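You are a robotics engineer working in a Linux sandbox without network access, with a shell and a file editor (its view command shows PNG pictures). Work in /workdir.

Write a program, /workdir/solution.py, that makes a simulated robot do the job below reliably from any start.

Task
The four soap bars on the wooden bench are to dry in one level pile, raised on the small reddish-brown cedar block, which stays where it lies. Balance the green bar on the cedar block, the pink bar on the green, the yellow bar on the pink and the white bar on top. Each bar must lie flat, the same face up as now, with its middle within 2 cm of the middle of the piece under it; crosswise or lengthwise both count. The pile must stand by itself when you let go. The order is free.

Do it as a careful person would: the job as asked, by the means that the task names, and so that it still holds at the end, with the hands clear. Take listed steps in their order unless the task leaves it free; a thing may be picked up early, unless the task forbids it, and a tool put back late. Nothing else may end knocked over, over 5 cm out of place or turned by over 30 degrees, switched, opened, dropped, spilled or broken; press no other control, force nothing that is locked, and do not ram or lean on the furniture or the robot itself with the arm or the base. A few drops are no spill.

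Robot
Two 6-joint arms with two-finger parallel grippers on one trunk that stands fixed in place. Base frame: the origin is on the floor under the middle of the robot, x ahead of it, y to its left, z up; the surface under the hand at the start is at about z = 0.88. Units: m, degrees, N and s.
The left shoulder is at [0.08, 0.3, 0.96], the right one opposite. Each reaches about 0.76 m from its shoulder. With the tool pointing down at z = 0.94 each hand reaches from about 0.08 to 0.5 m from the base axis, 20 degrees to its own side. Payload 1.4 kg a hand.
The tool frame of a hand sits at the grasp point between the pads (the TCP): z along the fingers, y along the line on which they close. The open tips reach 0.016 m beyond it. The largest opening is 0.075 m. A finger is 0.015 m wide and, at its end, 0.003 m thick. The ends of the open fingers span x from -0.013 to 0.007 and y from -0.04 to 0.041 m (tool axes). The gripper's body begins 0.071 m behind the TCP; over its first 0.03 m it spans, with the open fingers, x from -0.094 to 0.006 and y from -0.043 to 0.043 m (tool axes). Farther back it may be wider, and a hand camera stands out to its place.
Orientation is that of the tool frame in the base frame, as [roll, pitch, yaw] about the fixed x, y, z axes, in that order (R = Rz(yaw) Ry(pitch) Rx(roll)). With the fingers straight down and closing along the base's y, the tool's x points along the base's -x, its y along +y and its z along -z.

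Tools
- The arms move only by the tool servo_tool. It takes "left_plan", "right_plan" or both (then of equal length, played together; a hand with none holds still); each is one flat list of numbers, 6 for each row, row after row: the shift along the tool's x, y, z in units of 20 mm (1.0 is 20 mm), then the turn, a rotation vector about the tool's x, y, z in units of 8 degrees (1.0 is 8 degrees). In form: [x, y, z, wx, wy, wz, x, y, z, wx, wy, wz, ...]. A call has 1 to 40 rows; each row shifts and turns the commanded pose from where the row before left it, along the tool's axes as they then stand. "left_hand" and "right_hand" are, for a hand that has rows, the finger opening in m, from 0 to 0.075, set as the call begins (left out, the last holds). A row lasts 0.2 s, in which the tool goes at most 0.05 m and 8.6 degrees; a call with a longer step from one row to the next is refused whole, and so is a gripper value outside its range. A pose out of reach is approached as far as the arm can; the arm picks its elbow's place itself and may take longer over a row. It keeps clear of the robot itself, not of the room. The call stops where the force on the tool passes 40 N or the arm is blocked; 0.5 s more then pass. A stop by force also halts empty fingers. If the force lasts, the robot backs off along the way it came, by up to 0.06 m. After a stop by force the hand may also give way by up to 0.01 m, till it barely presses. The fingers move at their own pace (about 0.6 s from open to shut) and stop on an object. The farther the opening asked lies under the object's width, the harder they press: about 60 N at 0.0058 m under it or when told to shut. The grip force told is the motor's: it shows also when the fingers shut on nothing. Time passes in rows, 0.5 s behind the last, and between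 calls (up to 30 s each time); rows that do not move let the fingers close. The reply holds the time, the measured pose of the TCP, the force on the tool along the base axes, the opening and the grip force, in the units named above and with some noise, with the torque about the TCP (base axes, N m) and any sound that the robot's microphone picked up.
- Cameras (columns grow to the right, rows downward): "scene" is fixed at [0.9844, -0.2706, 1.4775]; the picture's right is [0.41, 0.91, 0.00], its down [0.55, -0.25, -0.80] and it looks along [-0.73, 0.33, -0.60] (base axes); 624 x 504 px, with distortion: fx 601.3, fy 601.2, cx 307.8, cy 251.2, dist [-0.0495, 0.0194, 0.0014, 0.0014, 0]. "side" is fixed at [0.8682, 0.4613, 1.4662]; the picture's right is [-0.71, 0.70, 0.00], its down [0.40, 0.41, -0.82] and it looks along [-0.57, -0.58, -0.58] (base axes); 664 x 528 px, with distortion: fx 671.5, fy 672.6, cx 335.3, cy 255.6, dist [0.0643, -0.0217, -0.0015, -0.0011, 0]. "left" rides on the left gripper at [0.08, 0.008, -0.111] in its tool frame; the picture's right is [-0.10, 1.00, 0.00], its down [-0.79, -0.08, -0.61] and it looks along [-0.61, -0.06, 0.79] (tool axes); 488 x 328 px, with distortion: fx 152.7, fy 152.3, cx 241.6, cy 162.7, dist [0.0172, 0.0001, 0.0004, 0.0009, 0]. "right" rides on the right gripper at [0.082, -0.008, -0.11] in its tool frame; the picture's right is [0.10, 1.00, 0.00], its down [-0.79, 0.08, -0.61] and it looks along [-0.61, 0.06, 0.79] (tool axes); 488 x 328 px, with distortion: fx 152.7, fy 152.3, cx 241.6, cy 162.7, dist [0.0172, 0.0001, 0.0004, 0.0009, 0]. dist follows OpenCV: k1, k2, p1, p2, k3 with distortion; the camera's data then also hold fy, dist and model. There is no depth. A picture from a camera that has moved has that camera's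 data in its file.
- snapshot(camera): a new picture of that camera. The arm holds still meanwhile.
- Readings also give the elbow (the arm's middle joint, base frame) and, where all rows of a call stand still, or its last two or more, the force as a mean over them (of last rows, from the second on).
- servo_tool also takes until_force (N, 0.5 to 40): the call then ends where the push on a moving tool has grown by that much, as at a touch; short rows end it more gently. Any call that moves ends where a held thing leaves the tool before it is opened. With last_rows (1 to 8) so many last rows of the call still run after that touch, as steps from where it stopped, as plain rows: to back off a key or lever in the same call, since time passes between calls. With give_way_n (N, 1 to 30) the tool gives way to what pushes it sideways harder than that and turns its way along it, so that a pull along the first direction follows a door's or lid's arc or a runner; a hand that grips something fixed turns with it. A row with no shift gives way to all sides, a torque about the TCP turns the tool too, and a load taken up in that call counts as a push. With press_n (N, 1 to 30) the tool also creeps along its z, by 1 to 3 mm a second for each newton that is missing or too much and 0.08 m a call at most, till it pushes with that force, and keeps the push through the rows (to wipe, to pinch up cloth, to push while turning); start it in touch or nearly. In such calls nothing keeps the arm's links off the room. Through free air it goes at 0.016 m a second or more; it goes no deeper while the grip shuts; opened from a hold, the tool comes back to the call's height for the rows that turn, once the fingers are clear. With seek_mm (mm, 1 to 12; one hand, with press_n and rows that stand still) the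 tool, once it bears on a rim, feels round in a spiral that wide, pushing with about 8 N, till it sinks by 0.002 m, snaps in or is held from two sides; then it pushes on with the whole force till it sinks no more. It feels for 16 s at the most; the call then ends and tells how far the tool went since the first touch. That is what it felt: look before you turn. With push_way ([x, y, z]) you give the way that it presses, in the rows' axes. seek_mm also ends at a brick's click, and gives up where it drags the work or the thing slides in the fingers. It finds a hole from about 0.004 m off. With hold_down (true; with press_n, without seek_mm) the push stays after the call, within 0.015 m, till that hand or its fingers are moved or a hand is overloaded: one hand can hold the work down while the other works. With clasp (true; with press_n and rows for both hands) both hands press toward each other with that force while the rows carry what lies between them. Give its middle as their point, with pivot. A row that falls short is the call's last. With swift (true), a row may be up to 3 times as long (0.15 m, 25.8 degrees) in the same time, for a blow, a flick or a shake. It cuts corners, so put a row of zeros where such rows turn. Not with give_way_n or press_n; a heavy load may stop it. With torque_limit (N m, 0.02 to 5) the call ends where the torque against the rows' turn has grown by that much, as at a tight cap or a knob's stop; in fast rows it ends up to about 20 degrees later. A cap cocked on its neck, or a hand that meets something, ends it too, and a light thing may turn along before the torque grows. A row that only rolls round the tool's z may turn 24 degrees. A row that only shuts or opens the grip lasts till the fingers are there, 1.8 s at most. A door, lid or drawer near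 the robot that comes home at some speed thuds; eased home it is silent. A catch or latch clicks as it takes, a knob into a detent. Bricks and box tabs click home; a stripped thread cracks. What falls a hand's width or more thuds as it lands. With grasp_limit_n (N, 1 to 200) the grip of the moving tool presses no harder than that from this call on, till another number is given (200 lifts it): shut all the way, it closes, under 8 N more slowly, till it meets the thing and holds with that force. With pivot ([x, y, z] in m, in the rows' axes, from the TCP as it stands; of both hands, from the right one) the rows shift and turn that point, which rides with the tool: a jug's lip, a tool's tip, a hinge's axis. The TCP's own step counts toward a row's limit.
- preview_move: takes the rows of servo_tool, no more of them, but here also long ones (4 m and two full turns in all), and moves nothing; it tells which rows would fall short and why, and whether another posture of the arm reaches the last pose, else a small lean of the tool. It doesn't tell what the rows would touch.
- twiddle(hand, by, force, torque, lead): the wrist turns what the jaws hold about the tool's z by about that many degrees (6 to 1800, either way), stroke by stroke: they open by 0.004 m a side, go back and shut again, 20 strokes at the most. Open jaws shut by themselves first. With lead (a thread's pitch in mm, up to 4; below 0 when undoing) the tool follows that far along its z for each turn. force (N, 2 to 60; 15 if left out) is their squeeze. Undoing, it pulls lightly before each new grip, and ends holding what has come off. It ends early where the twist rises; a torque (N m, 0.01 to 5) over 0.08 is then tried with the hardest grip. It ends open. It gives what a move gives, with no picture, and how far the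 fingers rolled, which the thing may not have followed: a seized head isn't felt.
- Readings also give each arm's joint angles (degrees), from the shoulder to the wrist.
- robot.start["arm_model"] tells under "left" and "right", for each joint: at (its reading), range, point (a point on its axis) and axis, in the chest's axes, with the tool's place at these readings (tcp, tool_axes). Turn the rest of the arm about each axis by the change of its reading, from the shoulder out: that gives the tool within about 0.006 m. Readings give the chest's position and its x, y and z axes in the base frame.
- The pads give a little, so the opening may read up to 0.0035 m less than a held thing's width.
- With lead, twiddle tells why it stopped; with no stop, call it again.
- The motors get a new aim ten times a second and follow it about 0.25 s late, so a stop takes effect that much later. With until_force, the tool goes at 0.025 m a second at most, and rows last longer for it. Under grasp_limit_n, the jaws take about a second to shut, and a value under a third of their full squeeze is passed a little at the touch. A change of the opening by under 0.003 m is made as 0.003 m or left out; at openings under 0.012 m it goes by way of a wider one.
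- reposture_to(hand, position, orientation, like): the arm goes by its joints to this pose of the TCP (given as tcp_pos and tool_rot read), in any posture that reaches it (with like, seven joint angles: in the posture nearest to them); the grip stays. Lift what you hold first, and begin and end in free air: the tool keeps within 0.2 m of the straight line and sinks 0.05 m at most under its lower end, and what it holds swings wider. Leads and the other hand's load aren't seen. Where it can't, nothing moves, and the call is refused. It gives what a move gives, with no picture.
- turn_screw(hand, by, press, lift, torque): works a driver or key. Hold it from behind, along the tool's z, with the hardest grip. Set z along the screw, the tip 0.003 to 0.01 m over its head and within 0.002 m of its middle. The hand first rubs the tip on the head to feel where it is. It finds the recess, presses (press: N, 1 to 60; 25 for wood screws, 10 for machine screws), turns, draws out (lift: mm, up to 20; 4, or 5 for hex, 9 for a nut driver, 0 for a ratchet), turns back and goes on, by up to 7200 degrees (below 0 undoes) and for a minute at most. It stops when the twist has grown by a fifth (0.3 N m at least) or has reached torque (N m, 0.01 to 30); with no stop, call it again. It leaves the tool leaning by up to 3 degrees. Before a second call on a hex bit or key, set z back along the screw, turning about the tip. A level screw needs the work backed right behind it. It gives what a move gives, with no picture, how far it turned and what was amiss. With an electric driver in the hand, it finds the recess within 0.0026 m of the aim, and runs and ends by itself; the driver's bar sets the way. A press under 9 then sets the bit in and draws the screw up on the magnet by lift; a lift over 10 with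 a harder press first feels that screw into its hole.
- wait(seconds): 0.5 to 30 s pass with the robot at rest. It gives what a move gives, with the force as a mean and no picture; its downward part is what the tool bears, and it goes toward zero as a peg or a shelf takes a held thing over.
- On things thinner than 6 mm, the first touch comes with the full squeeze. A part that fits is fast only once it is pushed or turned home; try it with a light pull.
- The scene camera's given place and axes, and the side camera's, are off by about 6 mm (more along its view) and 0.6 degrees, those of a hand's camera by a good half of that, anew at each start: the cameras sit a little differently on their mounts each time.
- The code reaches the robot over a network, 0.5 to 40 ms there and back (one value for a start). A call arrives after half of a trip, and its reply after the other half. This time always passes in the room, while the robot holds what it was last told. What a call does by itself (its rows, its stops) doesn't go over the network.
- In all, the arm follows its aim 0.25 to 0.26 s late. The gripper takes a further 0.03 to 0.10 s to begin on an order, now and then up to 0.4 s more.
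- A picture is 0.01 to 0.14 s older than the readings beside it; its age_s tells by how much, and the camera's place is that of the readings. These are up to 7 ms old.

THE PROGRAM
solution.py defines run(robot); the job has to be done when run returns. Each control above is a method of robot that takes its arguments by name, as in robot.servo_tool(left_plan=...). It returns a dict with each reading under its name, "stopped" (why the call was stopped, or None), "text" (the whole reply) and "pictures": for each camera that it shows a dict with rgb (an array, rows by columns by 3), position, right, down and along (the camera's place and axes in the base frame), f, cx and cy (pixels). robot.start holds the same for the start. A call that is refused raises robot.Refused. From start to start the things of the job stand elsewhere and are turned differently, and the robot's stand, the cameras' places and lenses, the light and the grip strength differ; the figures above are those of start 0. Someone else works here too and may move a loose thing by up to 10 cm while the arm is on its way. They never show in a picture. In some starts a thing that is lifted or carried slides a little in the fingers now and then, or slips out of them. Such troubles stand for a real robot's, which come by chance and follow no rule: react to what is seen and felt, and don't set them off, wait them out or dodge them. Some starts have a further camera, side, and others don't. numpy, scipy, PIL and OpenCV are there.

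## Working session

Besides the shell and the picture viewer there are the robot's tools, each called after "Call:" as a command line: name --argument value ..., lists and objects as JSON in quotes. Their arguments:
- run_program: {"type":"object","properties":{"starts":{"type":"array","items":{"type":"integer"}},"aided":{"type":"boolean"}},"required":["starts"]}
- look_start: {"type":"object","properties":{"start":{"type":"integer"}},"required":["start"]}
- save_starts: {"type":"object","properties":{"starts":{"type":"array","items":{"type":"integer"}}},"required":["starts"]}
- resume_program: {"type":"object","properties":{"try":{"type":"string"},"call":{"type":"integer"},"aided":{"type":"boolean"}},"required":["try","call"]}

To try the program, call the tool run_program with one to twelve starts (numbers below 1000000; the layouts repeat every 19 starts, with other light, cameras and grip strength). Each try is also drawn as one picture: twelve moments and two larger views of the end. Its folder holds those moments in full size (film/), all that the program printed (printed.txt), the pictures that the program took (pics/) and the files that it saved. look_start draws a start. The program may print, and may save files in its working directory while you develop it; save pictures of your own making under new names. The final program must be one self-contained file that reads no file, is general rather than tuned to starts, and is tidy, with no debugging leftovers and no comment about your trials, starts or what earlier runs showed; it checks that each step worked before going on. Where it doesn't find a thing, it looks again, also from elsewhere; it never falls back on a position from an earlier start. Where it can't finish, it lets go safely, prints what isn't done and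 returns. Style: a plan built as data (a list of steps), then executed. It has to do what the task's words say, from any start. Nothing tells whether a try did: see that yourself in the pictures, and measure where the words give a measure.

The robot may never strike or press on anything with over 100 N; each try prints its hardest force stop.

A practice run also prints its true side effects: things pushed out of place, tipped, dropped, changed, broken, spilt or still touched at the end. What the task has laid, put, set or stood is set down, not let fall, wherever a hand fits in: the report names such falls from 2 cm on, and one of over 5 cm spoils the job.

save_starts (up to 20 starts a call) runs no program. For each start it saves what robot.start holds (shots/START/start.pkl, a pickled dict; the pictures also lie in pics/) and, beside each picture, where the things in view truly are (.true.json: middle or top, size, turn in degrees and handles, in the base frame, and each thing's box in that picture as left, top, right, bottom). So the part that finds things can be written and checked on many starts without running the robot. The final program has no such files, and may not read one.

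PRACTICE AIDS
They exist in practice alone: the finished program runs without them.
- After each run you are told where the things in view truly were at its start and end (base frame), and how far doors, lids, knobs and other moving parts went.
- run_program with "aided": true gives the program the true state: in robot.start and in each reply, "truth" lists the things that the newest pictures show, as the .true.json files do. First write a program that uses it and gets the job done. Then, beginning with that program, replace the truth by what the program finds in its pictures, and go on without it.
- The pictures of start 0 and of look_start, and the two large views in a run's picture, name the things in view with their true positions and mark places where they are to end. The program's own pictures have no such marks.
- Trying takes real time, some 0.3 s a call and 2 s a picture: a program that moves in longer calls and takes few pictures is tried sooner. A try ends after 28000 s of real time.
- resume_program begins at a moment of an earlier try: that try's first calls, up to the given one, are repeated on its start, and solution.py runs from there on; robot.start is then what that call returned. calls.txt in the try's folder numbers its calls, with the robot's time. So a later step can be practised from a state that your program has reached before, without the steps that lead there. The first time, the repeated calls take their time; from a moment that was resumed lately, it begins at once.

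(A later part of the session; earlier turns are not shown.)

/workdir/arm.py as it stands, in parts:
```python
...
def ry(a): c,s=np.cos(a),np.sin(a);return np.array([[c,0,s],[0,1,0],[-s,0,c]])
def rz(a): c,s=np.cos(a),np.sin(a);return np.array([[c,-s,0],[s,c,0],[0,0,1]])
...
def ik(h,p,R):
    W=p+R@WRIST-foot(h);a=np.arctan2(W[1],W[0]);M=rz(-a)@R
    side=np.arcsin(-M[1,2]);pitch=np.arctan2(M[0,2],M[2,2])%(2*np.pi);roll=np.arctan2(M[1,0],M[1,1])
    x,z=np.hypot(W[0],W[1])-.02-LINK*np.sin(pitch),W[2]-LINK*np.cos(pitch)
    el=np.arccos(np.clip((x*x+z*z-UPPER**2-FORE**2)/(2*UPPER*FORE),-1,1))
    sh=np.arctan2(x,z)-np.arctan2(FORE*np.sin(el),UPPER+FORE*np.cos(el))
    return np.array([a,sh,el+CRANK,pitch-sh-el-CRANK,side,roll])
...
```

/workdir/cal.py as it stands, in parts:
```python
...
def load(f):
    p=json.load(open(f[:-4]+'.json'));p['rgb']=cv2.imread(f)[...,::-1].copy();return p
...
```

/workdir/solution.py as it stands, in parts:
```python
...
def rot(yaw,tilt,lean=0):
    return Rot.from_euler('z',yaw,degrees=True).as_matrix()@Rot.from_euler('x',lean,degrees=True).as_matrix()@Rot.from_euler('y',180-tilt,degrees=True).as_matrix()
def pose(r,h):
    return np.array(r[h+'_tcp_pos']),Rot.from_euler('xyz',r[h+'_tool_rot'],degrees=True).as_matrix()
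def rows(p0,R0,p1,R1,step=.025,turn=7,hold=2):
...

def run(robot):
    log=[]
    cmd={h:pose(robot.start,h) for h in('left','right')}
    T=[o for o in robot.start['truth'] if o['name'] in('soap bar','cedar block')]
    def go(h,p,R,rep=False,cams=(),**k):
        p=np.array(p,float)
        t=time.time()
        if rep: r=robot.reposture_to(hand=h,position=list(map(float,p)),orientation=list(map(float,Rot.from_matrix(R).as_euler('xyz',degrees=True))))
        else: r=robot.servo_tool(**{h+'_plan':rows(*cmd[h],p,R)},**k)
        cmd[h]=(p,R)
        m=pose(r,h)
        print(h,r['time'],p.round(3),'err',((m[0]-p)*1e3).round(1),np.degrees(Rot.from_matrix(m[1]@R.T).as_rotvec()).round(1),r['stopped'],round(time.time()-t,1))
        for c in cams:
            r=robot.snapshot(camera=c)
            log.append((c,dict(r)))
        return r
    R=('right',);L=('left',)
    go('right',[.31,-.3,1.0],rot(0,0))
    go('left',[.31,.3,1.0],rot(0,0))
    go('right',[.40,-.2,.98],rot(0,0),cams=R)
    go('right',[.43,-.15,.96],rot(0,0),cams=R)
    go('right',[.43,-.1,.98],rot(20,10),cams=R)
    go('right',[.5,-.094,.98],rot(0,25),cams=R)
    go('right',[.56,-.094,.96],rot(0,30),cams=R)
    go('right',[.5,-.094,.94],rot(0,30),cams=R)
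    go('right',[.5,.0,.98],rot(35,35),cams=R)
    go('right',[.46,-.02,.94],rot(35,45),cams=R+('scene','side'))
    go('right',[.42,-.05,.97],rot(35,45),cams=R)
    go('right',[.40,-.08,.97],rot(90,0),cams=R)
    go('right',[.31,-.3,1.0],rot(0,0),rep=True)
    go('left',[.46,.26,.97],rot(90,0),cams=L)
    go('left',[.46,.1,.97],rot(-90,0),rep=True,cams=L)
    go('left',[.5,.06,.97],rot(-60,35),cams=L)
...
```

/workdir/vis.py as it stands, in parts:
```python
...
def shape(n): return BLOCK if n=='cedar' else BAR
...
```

```bash
cd /workdir; python3 - <<'E'
s=open('solution.py').read()
s=s[:s.index('def run(robot)')]+'''
def run(robot):
    f=open('log.txt','w');np.set_printoptions(precision=1,suppress=True)
    cmd={h:pose(robot.start,h) for h in('left','right')}
    h='right'
    def go(p,R=None,step=.025,hold=2,**k):
        p=np.array(p,float);R=cmd[h][1] if R is None else R
        r=robot.servo_tool(**{h+'_plan':rows(*cmd[h],p,R,step,hold=hold)},**k)
        d=p-cmd[h][0];cmd[h]=(p,R);m=pose(r,h)
        print(r['time'],d*1e3,'pos',m[0]*1e3,'err',(m[0]-p)*1e3,np.degrees(Rot.from_matrix(m[1]@R.T).as_rotvec()),r.get(h+'_mean force') or r[h+'_wrist_force'],r['stopped'] or '',file=f)
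        return r
    def by(d,**k): return go(cmd[h][0]+np.array(d)*1e-3,**k)
    go([.31,-.3,1.0],rot(0,0))
    go([.56,-.2,.95],rot(10,35))
    by([0,0,0]);by([0,0,0],hold=6)
    for d in[(0,0,-3)]*4+[(0,0,3)]*4+[(0,3,0)]*3+[(0,-3,0)]*3+[(-3,0,0)]*3+[(3,0,0)]*3: by(d,hold=0)
    by([0,0,-20],hold=0,step=.004)
    r=by([0,0,-50],step=.002,hold=0,until_force=3);print(r['text'][:100],file=f)
    by([0,0,0])
    for d in[(0,0,-3)]*3+[(0,0,3)]*5: by(d,hold=0)
    by([0,0,30])
    r=by([150,0,0]);print([l for l in r['text'].splitlines() if not l.startswith(('left_','right_','chest'))],file=f)
    by([-50,0,0])
    f.close()
'''
open('solution.py','w').write(s)
E
```

```text
(no output)
```

Call:
run_program --starts '[0]'

```text
start 0: the program ran to its end; ended at 37 s after 38 calls; force stops 0; side effects: none; picture: runs/004_start0/film.png
truly, at the start (base frame, m): soap bar middle [0.563, -0.094, 0.893], turned -180.0 degrees; cedar block middle [0.461, -0.017, 0.888], turned 22.0 degrees; soap bar middle [0.464, 0.245, 0.893], turned 90.0 degrees; soap bar middle [0.406, -0.228, 0.893], turned -180.0 degrees; soap bar middle [0.542, 0.021, 0.893], turned 90.0 degrees; folded glasses middle [0.657, 0.28, 0.901], turned -80.0 degrees; denim pocket middle [0.664, -0.417, 0.881], its own corners [[0.737, -0.496, 0.881], [0.741, -0.349, 0.881], [0.594, -0.341, 0.883], [0.59, -0.488, 0.881]], 100% lying open; bobbin winder power switch middle [0.639, 0.525, 0.897], turned to -0.0 degrees (shut 0.0, open 50.0); laundry card middle [0.657, -0.075, 0.88], turned -90.0 degrees; bobbin winder middle [0.687, 0.471, 0.922], turned -90.0 degrees; leather tab middle [0.717, -0.2, 0.882], turned -85.0 degrees; thread spool middle [0.699, 0.455, 0.942],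 turned 90.0 degrees; iron-on patch middle [0.652, -0.57, 0.881], turned -82.0 degrees; bobbin winder spindle middle [0.692, 0.52, 0.924], turned to -0.0 degrees (shut 0.0, open 360.0); battery tester test button middle [0.669, 0.04, 0.903], slid to -0.0 (shut 0.0, open 0.003); battery tester middle [0.687, 0.06, 0.896], turned -90.0 degrees
truly, at the end (base frame, m): soap bar middle [0.563, -0.094, 0.893], turned -180.0 degrees; cedar block middle [0.461, -0.017, 0.888], turned 22.0 degrees; soap bar middle [0.464, 0.245, 0.893], turned 90.0 degrees; soap bar middle [0.406, -0.228, 0.893], turned -180.0 degrees; soap bar middle [0.542, 0.021, 0.893], turned 90.0 degrees; leather tab middle [0.717, -0.2, 0.882], turned -85.0 degrees; laundry card middle [0.657, -0.075, 0.88], turned -90.0 degrees; denim pocket middle [0.664, -0.417, 0.881], its own corners [[0.737, -0.496, 0.881], [0.741, -0.349, 0.881], [0.594, -0.341, 0.883], [0.59, -0.488, 0.881]], 100% lying open; laundry stamp middle [0.787, -0.07, 0.911], turned -90.0 degrees; battery tester test button middle [0.669, 0.04, 0.903], slid to -0.0 (shut 0.0, open 0.003); battery tester middle [0.687, 0.06, 0.896], turned -90.0 degrees; folded glasses middle [0.657, 0.28, 0.901], turned -80.0 degrees; eyelet press lever middle [0.905, -0.33, 1.005], turned to -0.0 degrees (shut 0.0, open 28.0); iron-on patch middle [0.652, -0.57, 0.881], turned -82.0 degrees; eyelet press middle [0.922, -0.33, 0.935], turned -90.0 degrees; rechargeable battery middle [0.827, 0.095, 0.887], turned -90.0 degrees
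truly, parts that move: bobbin winder power switch turns from 0 (shut) to 50 (open) degrees: -0 at the start, -0 to -0 on the way, -0 at the end; bobbin winder spindle turns from 0 (shut) to 360 (open) degrees: -0 at the start, -0 to -0 on the way, -0 at the end; battery tester test button slides from 0 (shut) to 3 (open) mm: -0 at the start, -0 to -0 on the way, -0 at the end; eyelet press lever turns from 0 (shut) to 28 (open) degrees: -0 at the start, -0 to -0 on the way, -0 at the end
```

```bash
cd /workdir; cat runs/004*/log.txt | tr -s ' '
```

```text
2.0 [ 2.2 0.4 115.7] pos [ 310.4 -299.7 997.7] err [ 0.4 0.3 -2.3] [0.2 0.2 0.2] [-1.41, -0.62, -1.91] 
5.1 [250. 100. -50.] pos [ 557.3 -201.3 952.4] err [-2.7 -1.3 2.4] [ 0.3 0.3 -0.4] [-7.52, -1.95, -1.87] 
6.2 [0. 0. 0.] pos [ 557.3 -201.2 952.5] err [-2.7 -1.2 2.5] [ 0.3 0.3 -0.4] [-4.91, -1.45, -1.32] 
8.1 [0. 0. 0.] pos [ 557.4 -201.1 952.5] err [-2.6 -1.1 2.5] [ 0.3 0.2 -0.4] [-5.14, -1.48, -1.34] 
8.8 [ 0. 0. -3.] pos [ 558.9 -200.9 952. ] err [-1.1 -0.9 5. ] [ 0.3 -0. -0.4] [-2.6, -0.8, 0.4] 
9.6 [ 0. 0. -3.] pos [ 560.3 -200.6 950.7] err [ 0.3 -0.6 6.7] [ 0.4 -0.4 -0.4] [1.2, 1.0, 2.8] 
10.3 [ 0. 0. -3.] pos [ 560.2 -201.1 948.1] err [ 0.2 -1.1 7.1] [ 0.4 -0.4 -0.4] [3.4, -0.2, 2.8] 
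11.0 [ 0. 0. -3.] pos [ 560.4 -201.4 945.2] err [ 0.4 -1.4 7.2] [ 0.4 -0.3 -0.4] [-5.4, -0.6, 0.6] 
11.7 [0. 0. 3.] pos [ 560.2 -200.9 945.1] err [ 0.2 -0.9 4.1] [ 0.4 -0.3 -0.4] [-3.3, -0.9, 0.0] 
12.5 [0. 0. 3.] pos [ 559.1 -200.7 946. ] err [-0.9 -0.7 2. ] [ 0.4 -0.1 -0.3] [0.3, 0.0, -0.5] 
13.2 [0. 0. 3.] pos [ 559.4 -201. 948.2] err [-0.6 -1. 1.2] [ 0.4 -0.1 -0.3] [-4.3, -0.7, -1.9] 
13.9 [0. 0. 3.] pos [ 559.6 -200.9 950.4] err [-0.4 -0.9 0.4] [ 0.4 -0.1 -0.3] [-4.3, -1.4, -2.3] 
14.6 [0. 3. 0.] pos [ 559.7 -199. 951.8] err [-0.3 -2. 1.8] [ 0.3 -0.3 -0.2] [0.9, -0.6, -0.9] 
15.3 [0. 3. 0.] pos [ 559.4 -195.3 952.7] err [-0.6 -1.3 2.7] [ 0.3 -0.3 0.2] [-5.7, -1.2, -2.0] 
16.1 [0. 3. 0.] pos [ 559.1 -192.6 953.3] err [-0.9 -1.6 3.3] [ 0.3 -0.4 0.2] [-8.1, -2.2, -3.0] 
16.8 [ 0. -3. 0.] pos [ 559.5 -194.2 953.3] err [-0.5 -0.2 3.3] [ 0.3 -0.4 0.1] [0.5, 0.2, -0.2] 
17.5 [ 0. -3. 0.] pos [ 559.7 -195.4 953. ] err [-0.3 1.6 3. ] [ 0.3 -0.4 -0. ] [-0.8, 1.2, 0.4] 
18.2 [ 0. -3. 0.] pos [ 560.2 -198.2 953.3] err [0.2 1.8 3.3] [ 0.2 -0.4 -0.1] [-0.5, 0.3, 0.4] 
19.0 [-3. 0. 0.] pos [ 557.7 -198.7 948.8] err [ 0.7 1.3 -1.2] [ 0.1 0.3 -0.1] [3.7, 1.2, 0.7] 
19.7 [-3. 0. 0.] pos [ 553.9 -199.3 943.8] err [-0.1 0.7 -6.2] [ 0. 0.9 -0.1] [8.9, 2.7, 1.4] 
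20.4 [-3. 0. 0.] pos [ 550.6 -199.3 944.4] err [-0.4 0.7 -5.6] [-0. 1. -0.1] [5.9, 1.4, 1.2] 
21.1 [3. 0. 0.] pos [ 550.8 -199.7 944.2] err [-3.2 0.3 -5.8] [-0. 1. -0.1] [-1.6, -0.8, -1.8] 
21.9 [3. 0. 0.] pos [ 556. -198.9 952.4] err [-1. 1.1 2.4] [ 0.2 -0.3 -0.2] [-4.8, 0.1, -1.1] 
22.6 [3. 0. 0.] pos [ 559.1 -198.3 953.5] err [-0.9 1.7 3.5] [ 0.2 -0.5 -0.2] [-5.9, -1.8, -1.9] 
24.3 [ 0. 0. -20.] pos [ 559.6 -198.7 937.2] err [-0.4 1.3 7.2] [ 0.3 -0.6 -0.2] [1.7, 0.6, 2.6] 
25.9 [ 0. 0. -50.] pos [ 559.5 -200. 929.6] err [-0.5 0. 49.6] [ 0.1 -0.4 -0.2] [-3.3, 0.0, -2.7] stopped in row 5 (right hand): the force on the tool changed by as much as was asked; the commanded pose now lies on the row's line, as far along as the tool got
time: 25.9
left_tcp_pos: [0.3076, 0.3029, 0.8862]
left_tool_rot: [179.6, 0.5, 180.0]
left_wrist_forc
27.0 [0. 0. 0.] pos [ 559.3 -199.7 932.6] err [-0.7 0.3 52.6] [ 0.1 -0.1 -0.1] [-4.94, -0.92, -1.34] 
27.7 [ 0. 0. -3.] pos [ 560.3 -199.5 931.2] err [ 0.3 0.5 54.2] [ 0.2 -0.4 -0.2] [5.4, 0.6, 2.5] 
28.4 [ 0. 0. -3.] pos [ 559.8 -198.9 928.9] err [-0.2 1.1 54.9] [ 0.1 -0.3 -0.1] [-2.1, -0.5, 2.1] 
29.1 [ 0. 0. -3.] pos [ 559.5 -198.2 926.3] err [-0.5 1.8 55.3] [ 0.1 -0.4 -0. ] [-0.1, -0.9, 2.4] 
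29.9 [0. 0. 3.] pos [ 559.8 -199.6 927. ] err [-0.2 0.4 53. ] [ 0.1 -0.4 -0.1] [-1.2, 0.1, 0.2] 
30.6 [0. 0. 3.] pos [ 558.8 -199.8 926.5] err [-1.2 0.2 49.5] [ 0.1 -0.1 -0.1] [-3.5, -0.6, -1.5] 
31.3 [0. 0. 3.] pos [ 558.4 -199.9 928.4] err [-1.6 0.1 48.4] [ 0.1 0. -0.2] [-7.1, -1.0, -1.7] 
32.0 [0. 0. 3.] pos [ 558.7 -199.7 930.7] err [-1.3 0.3 47.7] [ 0.1 0. -0.1] [-3.3, 0.3, -1.6] 
32.8 [0. 0. 3.] pos [ 559. -199.7 933.4] err [-1. 0.3 47.4] [ 0.1 0.1 -0.1] [-3.7, -0.6, -1.6] 
34.1 [ 0. 0. 30.] pos [ 559.4 -199.7 962.7] err [-0.6 0.3 46.7] [ 0. 0.3 -0.1] [-4.32, -0.88, -2.57] 
35.6 [150. 0. 0.] pos [ 639.2 -197.3 981.4] err [-70.8 2.7 65.4] [ 0.5 -2.4 -0.2] [-5.2, -0.9, -1.0] 
['time: 35.6', "right hand out of reach, approached as far as the arm can: row 4 (row 4: the arm can't take that pose from this posture; short by 0.009 m and 0.0 degrees)", "right joints allow a turn about the tool's z of: [20.0, -20.0]"]
37.1 [-50. 0. 0.] pos [ 583.5 -202.2 949.5] err [-76.5 -2.2 33.5] [-0.4 2.9 0.1] [11.25, 1.64, 2.43] 
```

```bash
cd /workdir; cat > c7.py <<'E'
from arm import *
import re,glob
np.set_printoptions(precision=2,suppress=True,linewidth=200)
Rc=rz(np.radians(10))@ry(np.radians(145));pq=pc=None
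for l in open(glob.glob('runs/004*/log.txt')[0]).readlines()[1:25]:
    a=[np.array(x.replace(',',' ').split(),float) for x in re.findall(r'\[(.*?)\]',l)]
    q=np.degrees(ik('right',a[1]*1e-3,Rot.from_rotvec(np.radians(a[3])).as_matrix()@Rc));c=np.degrees(ik('right',(a[1]-a[2])*1e-3,Rc))
    if pq is not None: print(a[0],'dc',(c-pc)[:4],'dq',(q-pq)[:4],'err',(q-c))
    else: print(q)
    pq,pc=q,c
E
python3 c7.py | tr -s ' '
```

```text
[11.31 30.56 76.02 38.67 0.69 1.61]
[0. 0. 0.] dc [0. 0. 0. 0.] dq [ 0.01 0. -0.03 0.02] err [-0.16 -0.52 0.13 0.63 -0.15 0.4 ]
[0. 0. 0.] dc [0. 0. 0. 0.] dq [ 0.02 -0.06 0.13 -0.17] err [-0.14 -0.58 0.26 0.46 -0.12 0.4 ]
[ 0. 0. -3.] dc [ 0. 0.05 0.61 -0.66] dq [ 0. 0.19 -0.1 -0.29] err [-0.14 -0.43 -0.45 0.83 -0.09 0.38]
[ 0. 0. -3.] dc [ 0. 0.05 0.6 -0.65] dq [-0. -0.01 0.48 -0.88] err [-0.14 -0.5 -0.57 0.6 -0.11 0.39]
[ 0. 0. -3.] dc [ 0. 0.06 0.59 -0.65] dq [-0.06 -0.01 0.6 -0.6 ] err [-0.2 -0.56 -0.56 0.66 -0.14 0.34]
[ 0. 0. -3.] dc [ 0. 0.07 0.58 -0.65] dq [-0.05 0.17 0.35 -0.43] err [-0.25 -0.46 -0.79 0.87 -0.19 0.31]
[0. 0. 3.] dc [ 0. -0.07 -0.58 0.65] dq [ 0.07 -0.02 0.06 -0.03] err [-0.18 -0.41 -0.15 0.19 -0.15 0.37]
[0. 0. 3.] dc [ 0. -0.06 -0.59 0.65] dq [ 0.02 -0.09 -0.14 0.43] err [-0.16 -0.44 0.29 -0.03 -0.22 0.33]
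[0. 0. 3.] dc [ 0. -0.05 -0.6 0.65] dq [-0.05 0.02 -0.53 0.51] err [-0.2 -0.37 0.37 -0.17 -0.25 0.29]
[0. 0. 3.] dc [ 0. -0.05 -0.61 0.66] dq [ 0.01 0.02 -0.53 0.51] err [-0.2 -0.31 0.45 -0.32 -0.25 0.3 ]
[0. 3. 0.] dc [ 0.37 0.15 -0.23 0.09] dq [ 0.27 -0.07 -0.15 0.04] err [-0.3 -0.52 0.54 -0.37 -0.25 0.05]
[0. 3. 0.] dc [ 0.37 0.16 -0.24 0.09] dq [ 0.42 0.1 -0.36 0.26] err [-0.25 -0.58 0.42 -0.2 -0.45 -0.24]
[0. 3. 0.] dc [ 0.37 0.16 -0.25 0.1 ] dq [ 0.35 -0.03 -0.05 -0.01] err [-0.27 -0.77 0.62 -0.31 -0.44 -0.27]
[ 0. -3. 0.] dc [-0.37 -0.16 0.25 -0.1 ] dq [-0.2 0.01 -0.02 0.01] err [-0.1 -0.59 0.35 -0.21 -0.29 -0.04]
[ 0. -3. 0.] dc [-0.37 -0.16 0.24 -0.09] dq [-0.14 -0.01 0.08 -0.07] err [ 0.13 -0.45 0.19 -0.19 -0.1 0.23]
[ 0. -3. 0.] dc [-0.37 -0.15 0.23 -0.09] dq [-0.31 -0.01 -0.07 0.09] err [ 0.19 -0.3 -0.11 -0.01 0.07 0.3 ]
[-3. 0. 0.] dc [ 0.08 -0.72 1.1 -0.38] dq [-0.01 0.09 0.6 0.02] err [ 0.1 0.5 -0.61 0.38 -0.02 0.26]
[-3. 0. 0.] dc [ 0.08 -0.71 1.08 -0.37] dq [ 0.01 -0.29 1.35 -0.45] err [ 0.04 0.92 -0.34 0.31 -0.07 0.22]
[-3. 0. 0.] dc [ 0.08 -0.7 1.06 -0.36] dq [ 0.08 -0.7 0.89 -0.09] err [ 0.04 0.92 -0.52 0.57 -0.09 0.23]
[3. 0. 0.] dc [-0.08 0.7 -1.06 0.36] dq [-0.06 0.03 -0. -0.03] err [ 0.06 0.25 0.55 0.18 -0.08 0.25]
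[3. 0. 0.] dc [-0.08 0.71 -1.08 0.37] dq [ 0. -0.06 -1.24 -0. ] err [ 0.14 -0.52 0.38 -0.19 0.09 0.36]
[3. 0. 0.] dc [-0.08 0.72 -1.1 0.38] dq [ 0.01 0.57 -1.04 0.28] err [ 0.23 -0.66 0.44 -0.3 0.17 0.4 ]
[ 0. 0. -20.] dc [ 0. 0.45 3.87 -4.32] dq [-0.09 0.32 3.28 -3.71] err [ 0.14 -0.8 -0.15 0.31 0.05 0.38]
```

```bash
mkdir -p /workdir/src; cd /workdir/src; cat > a_geom.py <<'E'
"""Pile four soap bars on the cedar block.

The hand readings are off by some degrees, so one filter fits the pieces, the
cameras and the arms' joint offsets to the outlines that the cameras see.  A plan
is a list of moves, each taking one bar with one grip to one place; it is made
anew from the pictures whenever a move has ended otherwise than planned.
"""
import copy
import itertools
from dataclasses import dataclass

import cv2
import numpy as np
from numpy.linalg import inv, norm
from scipy.spatial.transform import Rotation

BENCH = 0.88
BLOCK = "cedar"
BARS = ("green", "pink", "yellow", "white")
PIECES = (BLOCK,) + BARS
HALF = {name: np.array([0.040, 0.026, 0.013]) for name in BARS}
HALF[BLOCK] = np.array([0.030, 0.018, 0.008])
ROUNDING = {name: 0.003 if name == BLOCK else 0.010 for name in PIECES}
HANDS = {"left": 1, "right": -1}
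WIDE_OPEN = 0.075
DEG = np.pi / 180


class Setback(Exception):
    """A step did not go as planned."""


# ---------------------------------------------------------------- geometry

def frame(rotation=np.eye(3), origin=(0, 0, 0)):
    pose = np.eye(4)
    pose[:3, :3], pose[:3, 3] = rotation, origin
    return pose


def shift(x=0.0, y=0.0, z=0.0):
    return frame(origin=(x, y, z))


def twist(step):
    return frame(Rotation.from_rotvec(step[3:]).as_matrix(), step[:3])


def untwist(pose):
    return np.r_[pose[:3, 3], Rotation.from_matrix(pose[:3, :3]).as_rotvec()]


def rot_x(angle):
    c, s = np.cos(angle), np.sin(angle)
    return np.array([[1, 0, 0], [0, c, -s], [0, s, c]])


def rot_y(angle):
    c, s = np.cos(angle), np.sin(angle)
    return np.array([[c, 0, s], [0, 1, 0], [-s, 0, c]])


def rot_z(angle):
    c, s = np.cos(angle), np.sin(angle)
    return np.array([[c, -s, 0], [s, c, 0], [0, 0, 1]])


def carry(pose, points):
    return points @ pose[:3, :3].T + pose[:3, 3]


def local(pose, points):
    return (points - pose[:3, 3]) @ pose[:3, :3]


def yaw_of(pose):
    return np.arctan2(pose[1, 0], pose[0, 0])


def slant_of(pose):
    return np.arccos(min(1.0, abs(pose[2, 2])))


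def apart(one, other):
    return norm(one[:2, 3] - other[:2, 3])


def lying(name, x, y, yaw, floor=BENCH):
    return frame(rot_z(yaw), (x, y, floor + HALF[name][2]))


def top_of(name, pose):
    return pose[2, 3] + HALF[name][2]


def box(xs, ys, zs):
    return np.array(list(itertools.product(xs, ys, zs)), float)


def distance_to(name, pose, points):
    """Signed distance of points from a piece, which is a rounded box."""
    beyond = np.abs(local(pose, points)) - HALF[name] + ROUNDING[name]
    return norm(np.maximum(beyond, 0), axis=-1) + np.minimum(beyond.max(-1), 0) - ROUNDING[name]


# ---------------------------------------------------------------- the arms

UPPER_ARM, FOREARM, WRIST_LINK = 0.264, 0.2522, 0.074
SHOULDER_OUT, ELBOW_STRAIGHT = 0.02, 13.76 * DEG
WRIST_IN_TOOL = np.array([-0.044, 0, -0.1663])
JOINT_LOW = np.array([-100, -60, 26, -82, -75, -112]) * DEG
JOINT_HIGH = np.array([100, 112, 150, 82, 75, 112]) * DEG
JOINT_PLAY = np.array([0.2, 0.65, 0.48, 0.4, 0.2, 0.3]) * DEG
# Cuts across a finger: z, x from, x to, thickness.
FINGER = ((0.016, -0.008, 0.006, 0.003), (0.008, -0.014, 0.007, 0.004),
          (-0.003, -0.021, 0.007, 0.005), (-0.015, -0.029, 0.007, 0.008),
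          (-0.027, -0.035, 0.007, 0.013), (-0.041, -0.045, 0.007, 0.019),
          (-0.055, -0.055, 0.007, 0.026))
PALM = box(np.linspace(-0.094, 0.007, 5), np.linspace(-0.07, 0.07, 7), (-0.055, -0.085))
RACKS = box((-0.094, -0.065), (-0.095, 0.095), (-0.06, -0.08))
CAMERA = box((-0.013, 0.013), (-0.02, 0, 0.02), (-0.013, 0, 0.013)) @ rot_y(38 * DEG) + (0.087, 0, -0.12)
STALK = box(np.linspace(0, 0.07, 5), (-0.012, 0.012), (-0.11, -0.13))


def arm_base(hand):
    return np.array([0.06, 0.3 * HANDS[hand], 0.96])


def chain(hand, q):
    """The tool's pose, and a point on each joint's axis with that axis."""
    swing = rot_z(q[0])
    pitched = swing @ rot_y(q[1] + q[2] + q[3])
    tool = pitched @ rot_x(q[4]) @ rot_z(q[5])
    shoulder = arm_base(hand) + SHOULDER_OUT * swing[:, 0]
    elbow = shoulder + UPPER_ARM * swing @ rot_y(q[1])[:, 2]
    bend = elbow + FOREARM * swing @ rot_y(q[1] + q[2] - ELBOW_STRAIGHT)[:, 2]
    wrist = bend + WRIST_LINK * pitched[:, 2]
    points = np.array([arm_base(hand), shoulder, elbow, bend, wrist, wrist])
    axes = np.array([swing[:, 2], *[swing[:, 1]] * 3, pitched[:, 0], tool[:, 2]])
    return frame(tool, wrist - tool @ WRIST_IN_TOOL), points, axes


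def forward(hand, q):
    return chain(hand, q)[0]


def inverse(hand, tool):
    """Joint angles for a tool pose; beyond reach the elbow comes out straight."""
    wrist = carry(tool, WRIST_IN_TOOL) - arm_base(hand)
    swing = np.arctan2(wrist[1], wrist[0])
    axes = rot_z(-swing) @ tool[:3, :3]
    pitch = np.arctan2(axes[0, 2], axes[2, 2]) % (2 * np.pi)
    out = np.hypot(wrist[0], wrist[1]) - SHOULDER_OUT - WRIST_LINK * np.sin(pitch)
    up = wrist[2] - WRIST_LINK * np.cos(pitch)
    cosine = (out ** 2 + up ** 2 - UPPER_ARM ** 2 - FOREARM ** 2) / (2 * UPPER_ARM * FOREARM)
    bend = np.arccos(min(1.0, max(-1.0, cosine)))
    shoulder = np.arctan2(out, up) - np.arctan2(FOREARM * np.sin(bend), UPPER_ARM + FOREARM * np.cos(bend))
    elbow = bend + ELBOW_STRAIGHT
    return np.array([swing, shoulder, elbow, pitch - shoulder - elbow,
                     np.arcsin(-axes[1, 2]), np.arctan2(axes[1, 0], axes[1, 1])])


def finger_points(opening, side):
    return np.vstack([box(np.linspace(x0, x1, 3), side * (opening / 2 + np.array([0, thick])), (z,))
                      for z, x0, x1, thick in FINGER])


@functools.lru_cache(maxsize=None)
def hand_points(opening):
    return np.vstack([finger_points(opening, 1), finger_points(opening, -1), PALM, RACKS, CAMERA, STALK])


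def pointing(yaw, tilt, lean=0.0):
    """Tool axes: down, the tips swung forward by tilt and sideways by lean."""
    return rot_z(yaw) @ rot_x(lean) @ rot_y(np.pi - tilt)
E
sed -i 's/^import itertools/import functools\nimport itertools/' a_geom.py
cat > b_see.py <<'E'


# ---------------------------------------------------------------- pictures

def soft(value, width):
    return 0.5 + 0.5 * np.tanh(value / (2 * width))


class View:
    """One picture, with maps that tell how much each pixel looks like each piece."""

    def __init__(self, camera, picture):
        self.camera = camera
        self.focal = np.array([picture["f"], picture.get("fy", picture["f"])])
        self.centre = np.array([picture["cx"], picture["cy"]])
        self.lens = picture.get("dist", np.zeros(5))
        axes = np.array([picture["right"], picture["down"], picture["along"]]).T
        self.told = frame(Rotation.from_matrix(axes).as_matrix(), picture["position"])
        self.pose = self.told
        self.rgb = cv2.GaussianBlur(np.asarray(picture["rgb"], np.float32), (0, 0), 0.7)
        self.size = np.array(self.rgb.shape[1::-1])
        self.robot = np.zeros(self.rgb.shape[:2], np.float32)

        logs = np.log(self.rgb + 6)
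        red, blue = logs[..., 0] - logs[..., 1], logs[..., 2] - logs[..., 1]
        magenta, warm, light = 0.86 * red + 0.51 * blue, 0.51 * red - 0.86 * blue, logs.mean(2)
        wood = self.bench_pixels() & (np.abs(magenta) < 0.15) & (warm > 0.2) & (light > 3.8)
        if wood.sum() > 200:
            magenta, warm = magenta - np.median(magenta[wood]), warm - np.median(warm[wood]) + 0.43
        light = light - np.median(light[wood] if wood.sum() > 200 else light)
        self.tones = np.dstack([magenta, 0.7 * warm, 0.25 * light])
        lit, redness = soft(light + 1.7, 0.1), 0.86 * magenta + 0.51 * warm
        pinkness = magenta - 0.45 * warm
        self.likeness = {
            "green": soft(-magenta - 0.2, 0.04) * soft(-redness, 0.03) * lit,
            "yellow": soft(-magenta - 0.13, 0.03) * soft(redness - 0.02, 0.03) * soft(warm - 0.55, 0.06) * lit,
            "pink": soft(magenta - 0.16, 0.03) * soft(pinkness - 0.12, 0.03) * lit,
            "white": soft(0.28 - warm, 0.03) * soft(0.12 - np.abs(magenta), 0.02) * soft(light + 0.6, 0.08),
            BLOCK: soft(magenta - 0.1, 0.02) * soft(0.2 - pinkness, 0.03) * lit,
            "wood": soft(0.12 - np.abs(magenta), 0.02) * soft(warm - 0.22, 0.03) * lit}

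    def bench_pixels(self):
        """Pixels that look at the bench before the robot."""
        columns, rows = np.meshgrid(*((np.arange(n) - c) / f for n, c, f in zip(self.size, self.centre, self.focal)))
        rays = np.dstack([columns, rows, np.ones_like(rows)]) @ self.told[:3, :3].T
        hits = self.told[:3, 3] + rays * ((BENCH - self.told[2, 3]) / np.minimum(rays[..., 2:], -1e-6))
        return (np.abs(hits[..., 0] - 0.55) < 0.18) & (np.abs(hits[..., 1]) < 0.45)

    def project(self, points):
        """Pixels of points, and whether they are in the picture."""
        seen = local(self.pose, points)
        flat = seen[..., :2] / np.maximum(seen[..., 2:], 1e-3)
        x, y = np.moveaxis(np.clip(flat, -4, 4), -1, 0)
        k1, k2, p1, p2, k3 = self.lens
        r2 = np.minimum(x * x + y * y, 4)
        gain = 1 + r2 * (k1 + r2 * (k2 + r2 * k3))
        pixels = np.stack([x * gain + 2 * p1 * x * y + p2 * (r2 + 2 * x * x),
                           y * gain + 2 * p2 * x * y + p1 * (r2 + 2 * y * y)], -1) * self.focal + self.centre
        return pixels, (seen[..., 2] > 0.01) & ((pixels > 1) & (pixels < self.size - 2)).all(-1)

    @staticmethod
    def sample(image, pixels):
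        return cv2.remap(image, pixels.astype(np.float32), None, cv2.INTER_LINEAR, borderMode=cv2.BORDER_REPLICATE)

    def mark_robot(self, parts):
        """Mask out convex parts of the robot, each given by points."""
        mask = np.zeros(self.robot.shape, np.uint8)
        for points in parts:
            if local(self.pose, points)[:, 2].min() > 0.005:
                cv2.fillConvexPoly(mask, cv2.convexHull(self.project(points)[0].round().astype(np.int32)), 1)
        self.robot = cv2.dilate(mask, np.ones((5, 5), np.uint8)).astype(np.float32)

    def metres_per_pixel(self, points, normals, tangents):
        here, across, along = (self.project(points + 1e-4 * step)[0] for step in (0, normals, tangents))
        across, along = across - here, along - here
        width = np.abs(across[:, 0] * along[:, 1] - across[:, 1] * along[:, 0]) / (norm(along, axis=1) + 1e-12)
        return 1e-4 / np.maximum(width, 1e-3)

    def profiles(self, points, normals, scale, reach):
        """Pixels on lines across an outline, in half-pixel steps from inside to outside."""
        steps = np.arange(-reach - 3, reach + 3.1, 0.5)
        return (steps, *self.project(points[:, None] + normals[:, None] * (scale[:, None] * steps)[..., None]))


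def halfway(colours, steps, index):
    """Where each colour profile changes from inside to outside, near the given index."""
    window = colours[np.arange(len(index))[:, None], index[:, None] + np.arange(-4, 5)]
    inside, outside = window[:, :1], window[:, -1:]
    share = ((window - outside) * (inside - outside)).sum(2) / (((inside - outside) ** 2).sum(2) + 1e-6)
    return steps[index - 4] + 0.5 * (np.clip(share, 0, 1).sum(1) - 0.5)


class Outline:
    """A piece's expected outline in a view, and how far off it the real edge lies."""
    COUNT = 64

    def __init__(self, view, name, pose, others):
        self.view, self.name = view, name
        eye = view.pose[:3, 3]
        self.points, self.normals = self.rim(eye, name, pose)
        self.scale = view.metres_per_pixel(self.points, self.normals, np.cross(self.normals, self.points - eye))
        pixels, self.open = view.project(self.points)
        self.open &= view.sample(view.robot, pixels[None])[0] < 0.5
        self.weight = np.minimum(1, norm(pixels - np.roll(pixels, 1, 0), axis=1) / 3)
        for other, other_pose in others.items():
            if other != name:
                self.open &= ~self.behind(eye, other, other_pose)

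    def rim(self, eye, name, pose):
        core, radius, axes = HALF[name] - ROUNDING[name], ROUNDING[name], pose[:3, :3]
        distance = norm(pose[:3, 3] - eye)
        sight = (pose[:3, 3] - eye) / distance
        across = np.linalg.svd(sight[None])[2][1]
        angles = np.linspace(0, 2 * np.pi, 145)[:, None]
        normals = ring = np.cos(angles) * across + np.sin(angles) * np.cross(sight, across)
        for _ in range(6):
            sine = np.minimum((np.abs(normals @ axes) @ core + radius) / distance, 0.95)[:, None]
            normals = np.sqrt(1 - sine ** 2) * ring - sine * sight
        points = carry(pose, np.sign(normals @ axes) * core) + radius * normals
        rays = (points - eye) / norm(points - eye, axis=1, keepdims=True)
        arc = np.r_[0, np.cumsum(norm(np.diff(rays, axis=0), axis=1))]
        even = (np.arange(self.COUNT) + 0.5) / self.COUNT * arc[-1]
        both = np.stack([np.interp(even, arc, column) for column in np.c_[points, normals].T], 1)
        return both[:, :3], both[:, 3:] / norm(both[:, 3:], axis=1, keepdims=True)

    def behind(self, eye, name, pose):
        """Which outline points another piece hides."""
        length = norm(self.points - eye, axis=1, keepdims=True)
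        rays = (self.points - eye) / length
        depths = np.minimum(rays @ (pose[:3, 3] - eye)[:, None] + np.linspace(-0.045, 0.045, 13), length - 0.004)
        nearest = distance_to(name, pose, eye + rays[:, None] * depths[..., None]).min(1)
        return nearest < self.scale

    def search(self, reach):
        """Offsets of the edge in pixels, where the piece's colour ends, and which were found."""
        steps, pixels, inside = self.view.profiles(self.points, self.normals, self.scale, reach)
        total = np.cumsum(self.view.sample(self.view.likeness[self.name], pixels), 1)
        drop = (2 * total[:, 6:-6] - total[:, :-12] - total[:, 12:]) / 6 * np.exp(-0.3 * (steps[6:-6] / reach) ** 2)
        rows, best = np.arange(self.COUNT), drop.argmax(1)
        free = self.view.sample(self.view.robot, pixels)[rows, best + 6] < 0.5
        found = self.open & free & (drop[rows, best] > 0.25) & inside[rows, best] & inside[rows, best + 12]
        return steps[best + 6] + 0.25, found

    def refine(self):
        """The same to a fraction of a pixel, for an outline that nearly fits."""
        steps, pixels, inside = self.view.profiles(self.points, self.normals, self.scale, 2)
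        like, tones = self.view.sample(self.view.likeness[self.name], pixels), self.view.sample(self.view.tones, pixels)
        contrast = norm(tones[:, 7:-5] - tones[:, 5:-7], axis=2)
        within = np.maximum(like[:, 2:-10], like[:, :-12])
        rows, best = np.arange(self.COUNT), (contrast * (0.15 + within) * (1.2 - like[:, 10:-2])).argmax(1)
        found = self.open & (contrast[rows, best] > 0.03) & (within[rows, best] > 0.3) & inside.all(1)
        return halfway(self.view.sample(self.view.rgb, pixels), steps, best + 6), found

    def measure(self, reach):
        return self.search(reach) if reach > 2 else self.refine()

    def grade(self):
        """How much of the outline is in sight, and the share of that which fits."""
        offsets, found = self.refine()
        return self.open.mean(), (found & (np.abs(offsets) < 1.2)).sum() / max(1, self.open.sum())

    def lever(self, pose):
        """Outward shift of the outline, in pixels, per small move of the given frame."""
        return np.c_[self.normals @ pose[:3, :3],
                     np.cross(self.points - pose[:3, 3], self.normals) @ pose[:3, :3]] / self.scale[:, None]

    def joint_lever(self, points, axes):
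        return (np.cross(self.points[:, None] - points, self.normals[:, None]) * axes).sum(2) / self.scale[:, None]


def robust_step(levers, offsets, weights, prior, moved, reach):
    """A least-squares step that discounts stray edges, and the information after it."""
    step = np.zeros(len(prior))
    for slack in (2, 2, 1, 1, 1):
        spread = max(0.8, slack * reach / 3)
        weight = weights / (1 + ((offsets - levers @ step) / spread) ** 2) ** 2 / spread ** 2
        information = prior + levers.T @ (levers * weight[:, None])
        step = np.linalg.solve(information, levers.T @ (weight * offsets) - prior @ moved)
    return step, information


BENCH_GRID = np.stack(np.meshgrid(np.arange(0.28, 0.78, 0.004), np.arange(-0.48, 0.48, 0.004), indexing="ij"), -1)


def top_view(view, image, height):
    """An image laid out over BENCH_GRID at a height, and where the view shows that."""
    pixels, inside = view.project(np.dstack([BENCH_GRID, np.full(BENCH_GRID.shape[:2], height)]))
    shown = (inside & (view.sample(view.robot, pixels) < 0.5)).astype(np.float32)
    return view.sample(image, pixels) * shown, shown


def colour_spots(view, name, height, count=4):
    """Places where a patch of about the piece's size has its colour."""
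    likeness, _ = top_view(view, view.likeness[name], height)
    radius = 0.004 * np.hypot(*np.mgrid[-18:19, -18:19])
    middle, ring = radius < 0.85 * HALF[name][1], np.abs(radius - HALF[name][0] - 0.022) < 0.008
    response = cv2.filter2D(likeness, -1, (middle / middle.sum() - 0.7 * ring / ring.sum()).astype(np.float32))
    response = cv2.GaussianBlur(response, (0, 0), 2)
    for _ in range(count):
        if response.max() > 0.2:
            spot = BENCH_GRID[np.unravel_index(response.argmax(), response.shape)]
            response[norm(BENCH_GRID - spot, axis=2) < 0.045] = 0
            yield spot


def fit_piece(view, name, pose, others, spread):
    """Move a piece alone till its outline fits."""
    prior = np.diag(np.asarray(spread, float) ** -2)
    start = pose
    for reach in (12, 9, 6, 4, 3, 2, 2):
        outline = Outline(view, name, pose, others)
        offsets, found = outline.measure(reach)
        step, _ = robust_step(outline.lever(pose)[found], offsets[found], outline.weight[found],
                              prior, untwist(inv(start) @ pose), reach)
        pose = pose @ twist(step)
    return pose


def merit(view, name, pose, others):
    """How well a pose explains the picture: the edges fit, and the colour fills it and ends there."""
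    outline = Outline(view, name, pose, others)
    sight, fit = outline.grade()
    if sight < 0.45:
        return 0.0
    face = carry(pose, box(*(np.linspace(-0.7, 0.7, 5) * half for half in HALF[name][:2]), HALF[name][2:]))
    around = (outline.points + outline.normals * 4 * outline.scale[:, None])[outline.open]
    pixels, inside = view.project(np.vstack([face, around]))
    like = view.sample(view.likeness[name], pixels[None])[0]
    shown = inside & (view.sample(view.robot, pixels[None])[0] < 0.5)
    filled = like[:25][shown[:25]].sum() / max(1, shown[:25].sum())
    return fit * min(1, filled / 0.7) * (1 - 0.5 * like[25:].mean()) * (0.8 + 0.2 * sight)


def detect(view, name, others, floor=BENCH):
    """The best pose of a piece lying flat anywhere in the view, with its merit."""
    best = (0.0, None)
    for x, y in colour_spots(view, name, floor + HALF[name][2]):
        for yaw in np.arange(4) * 45 * DEG:
            pose = fit_piece(view, name, lying(name, x, y, yaw, floor), others, (0.03, 0.03, 1e-5, 1e-4, 1e-4, 1))
            best = max(best, (merit(view, name, pose, others), pose), key=lambda entry: entry[0])
    return best
E
cd /workdir; cat > t_det.py <<'E'
import sys,json,pickle,glob,time
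exec(open('src/a_geom.py').read()+open('src/b_see.py').read())
def truth(s):
    t=json.load(open(f'shots/{s%19}/pics/000_scene.true.json'))['things']
    t=[o for o in t if o['name'] in('soap bar','cedar block')]
    return {n:frame(rot_z(o['yaw']*DEG),o['centre']) for n,o in zip(['green','cedar','pink','yellow','white'],t)}
if __name__=='__main__':
  t0=time.time()
  for s in map(int,sys.argv[1:]):
    d=pickle.load(open(f'shots/{s}/start.pkl','rb'));T=truth(s);o=[]
    for c in('scene','side'):
        if c not in d['pictures']: continue
        v=View(c,d['pictures'][c])
        for n in PIECES:
            m,p=detect(v,n,{})
            e=999 if p is None else apart(p,T[n])*1e3
            ye=0 if p is None else ((yaw_of(p)-yaw_of(T[n]))/DEG+90)%180-90
            o.append('%s%.2f%s'%(n[0],m,'' if e<30 and abs(ye)<5 else '!(%d,%d)'%(e,ye)))
        o.append('|')
    print(s,*o)
  print(time.time()-t0)
E
python3 t_det.py $(seq 0 18)
```

```text
0 c0.65 g1.00 p0.98 y0.98 w0.58 | c0.90 g1.00 p0.98 y1.00 w0.70 |
1 c0.78 g1.00 p0.95 y0.98 w0.95 | c0.80 g1.00 p0.95 y1.00 w0.75 |
2 c0.70 g1.00 p1.00 y0.98 w0.92 | c0.99 g0.98 p1.00 y0.97 w0.98 |
3 c0.87 g1.00 p0.98 y1.00 w1.00 | c0.92 g1.00 p1.00 y1.00 w0.84 |
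4 c0.84 g0.97 p1.00 y0.98 w0.56!(338,0) | c0.75 g1.00 p1.00 y1.00 w0.52!(250,83) |
5 c0.75 g0.97 p1.00 y1.00 w0.73 | c0.77 g0.97 p0.84 y0.95 w1.00 |
6 c0.81 g1.00 p1.00 y1.00 w0.95 | c0.77 g1.00 p0.97 y1.00 w0.93 |
7 c0.99 g1.00 p1.00 y0.97 w0.98 | c0.67!(343,68) g1.00 p1.00 y0.98 w1.00 |
8 c0.92 g0.92 p1.00 y0.97 w0.87 | c0.80 g1.00 p1.00 y1.00 w1.00 |
9 c0.77 g0.98 p0.98 y0.97 w0.96 | c0.95 g0.87 p1.00 y1.00 w0.95 |
10 c0.78 g1.00 p1.00 y1.00 w1.00 | c0.97 g1.00 p1.00 y1.00 w1.00 |
11 c0.89 g1.00 p0.98 y1.00 w0.82 | c0.98 g0.98 p0.98 y0.98 w0.93 |
12 c0.69!(31,0) g1.00!(39,0) p0.95 y0.98!(34,0) w0.95 | c0.85 g0.98 p0.97 y0.95 w1.00 |
13 c0.91 g1.00 p1.00 y1.00 w1.00 | c0.84 g0.98 p1.00 y0.97 w0.65 |
14 c0.91 g1.00 p1.00 y0.98 w0.89 | c0.77 g1.00 p1.00 y0.62!(313,0) w1.00 |
15 c0.92 g1.00 p1.00 y0.94 w1.00 | c0.79 g0.98 p1.00 y1.00 w1.00 |
16 c0.67 g1.00 p1.00 y0.98 w0.97 | c0.88 g0.97 p1.00 y1.00 w1.00 |
17 c0.91 g0.72 p1.00 y0.71!(386,3) w0.99 | c0.84 g1.00 p1.00 y1.00 w0.99 |
18 c0.88 g1.00 p1.00 y0.98 w0.50!(408,2) | c0.98 g0.98 p1.00 y1.00 w0.69 |
28.49075675010681
```

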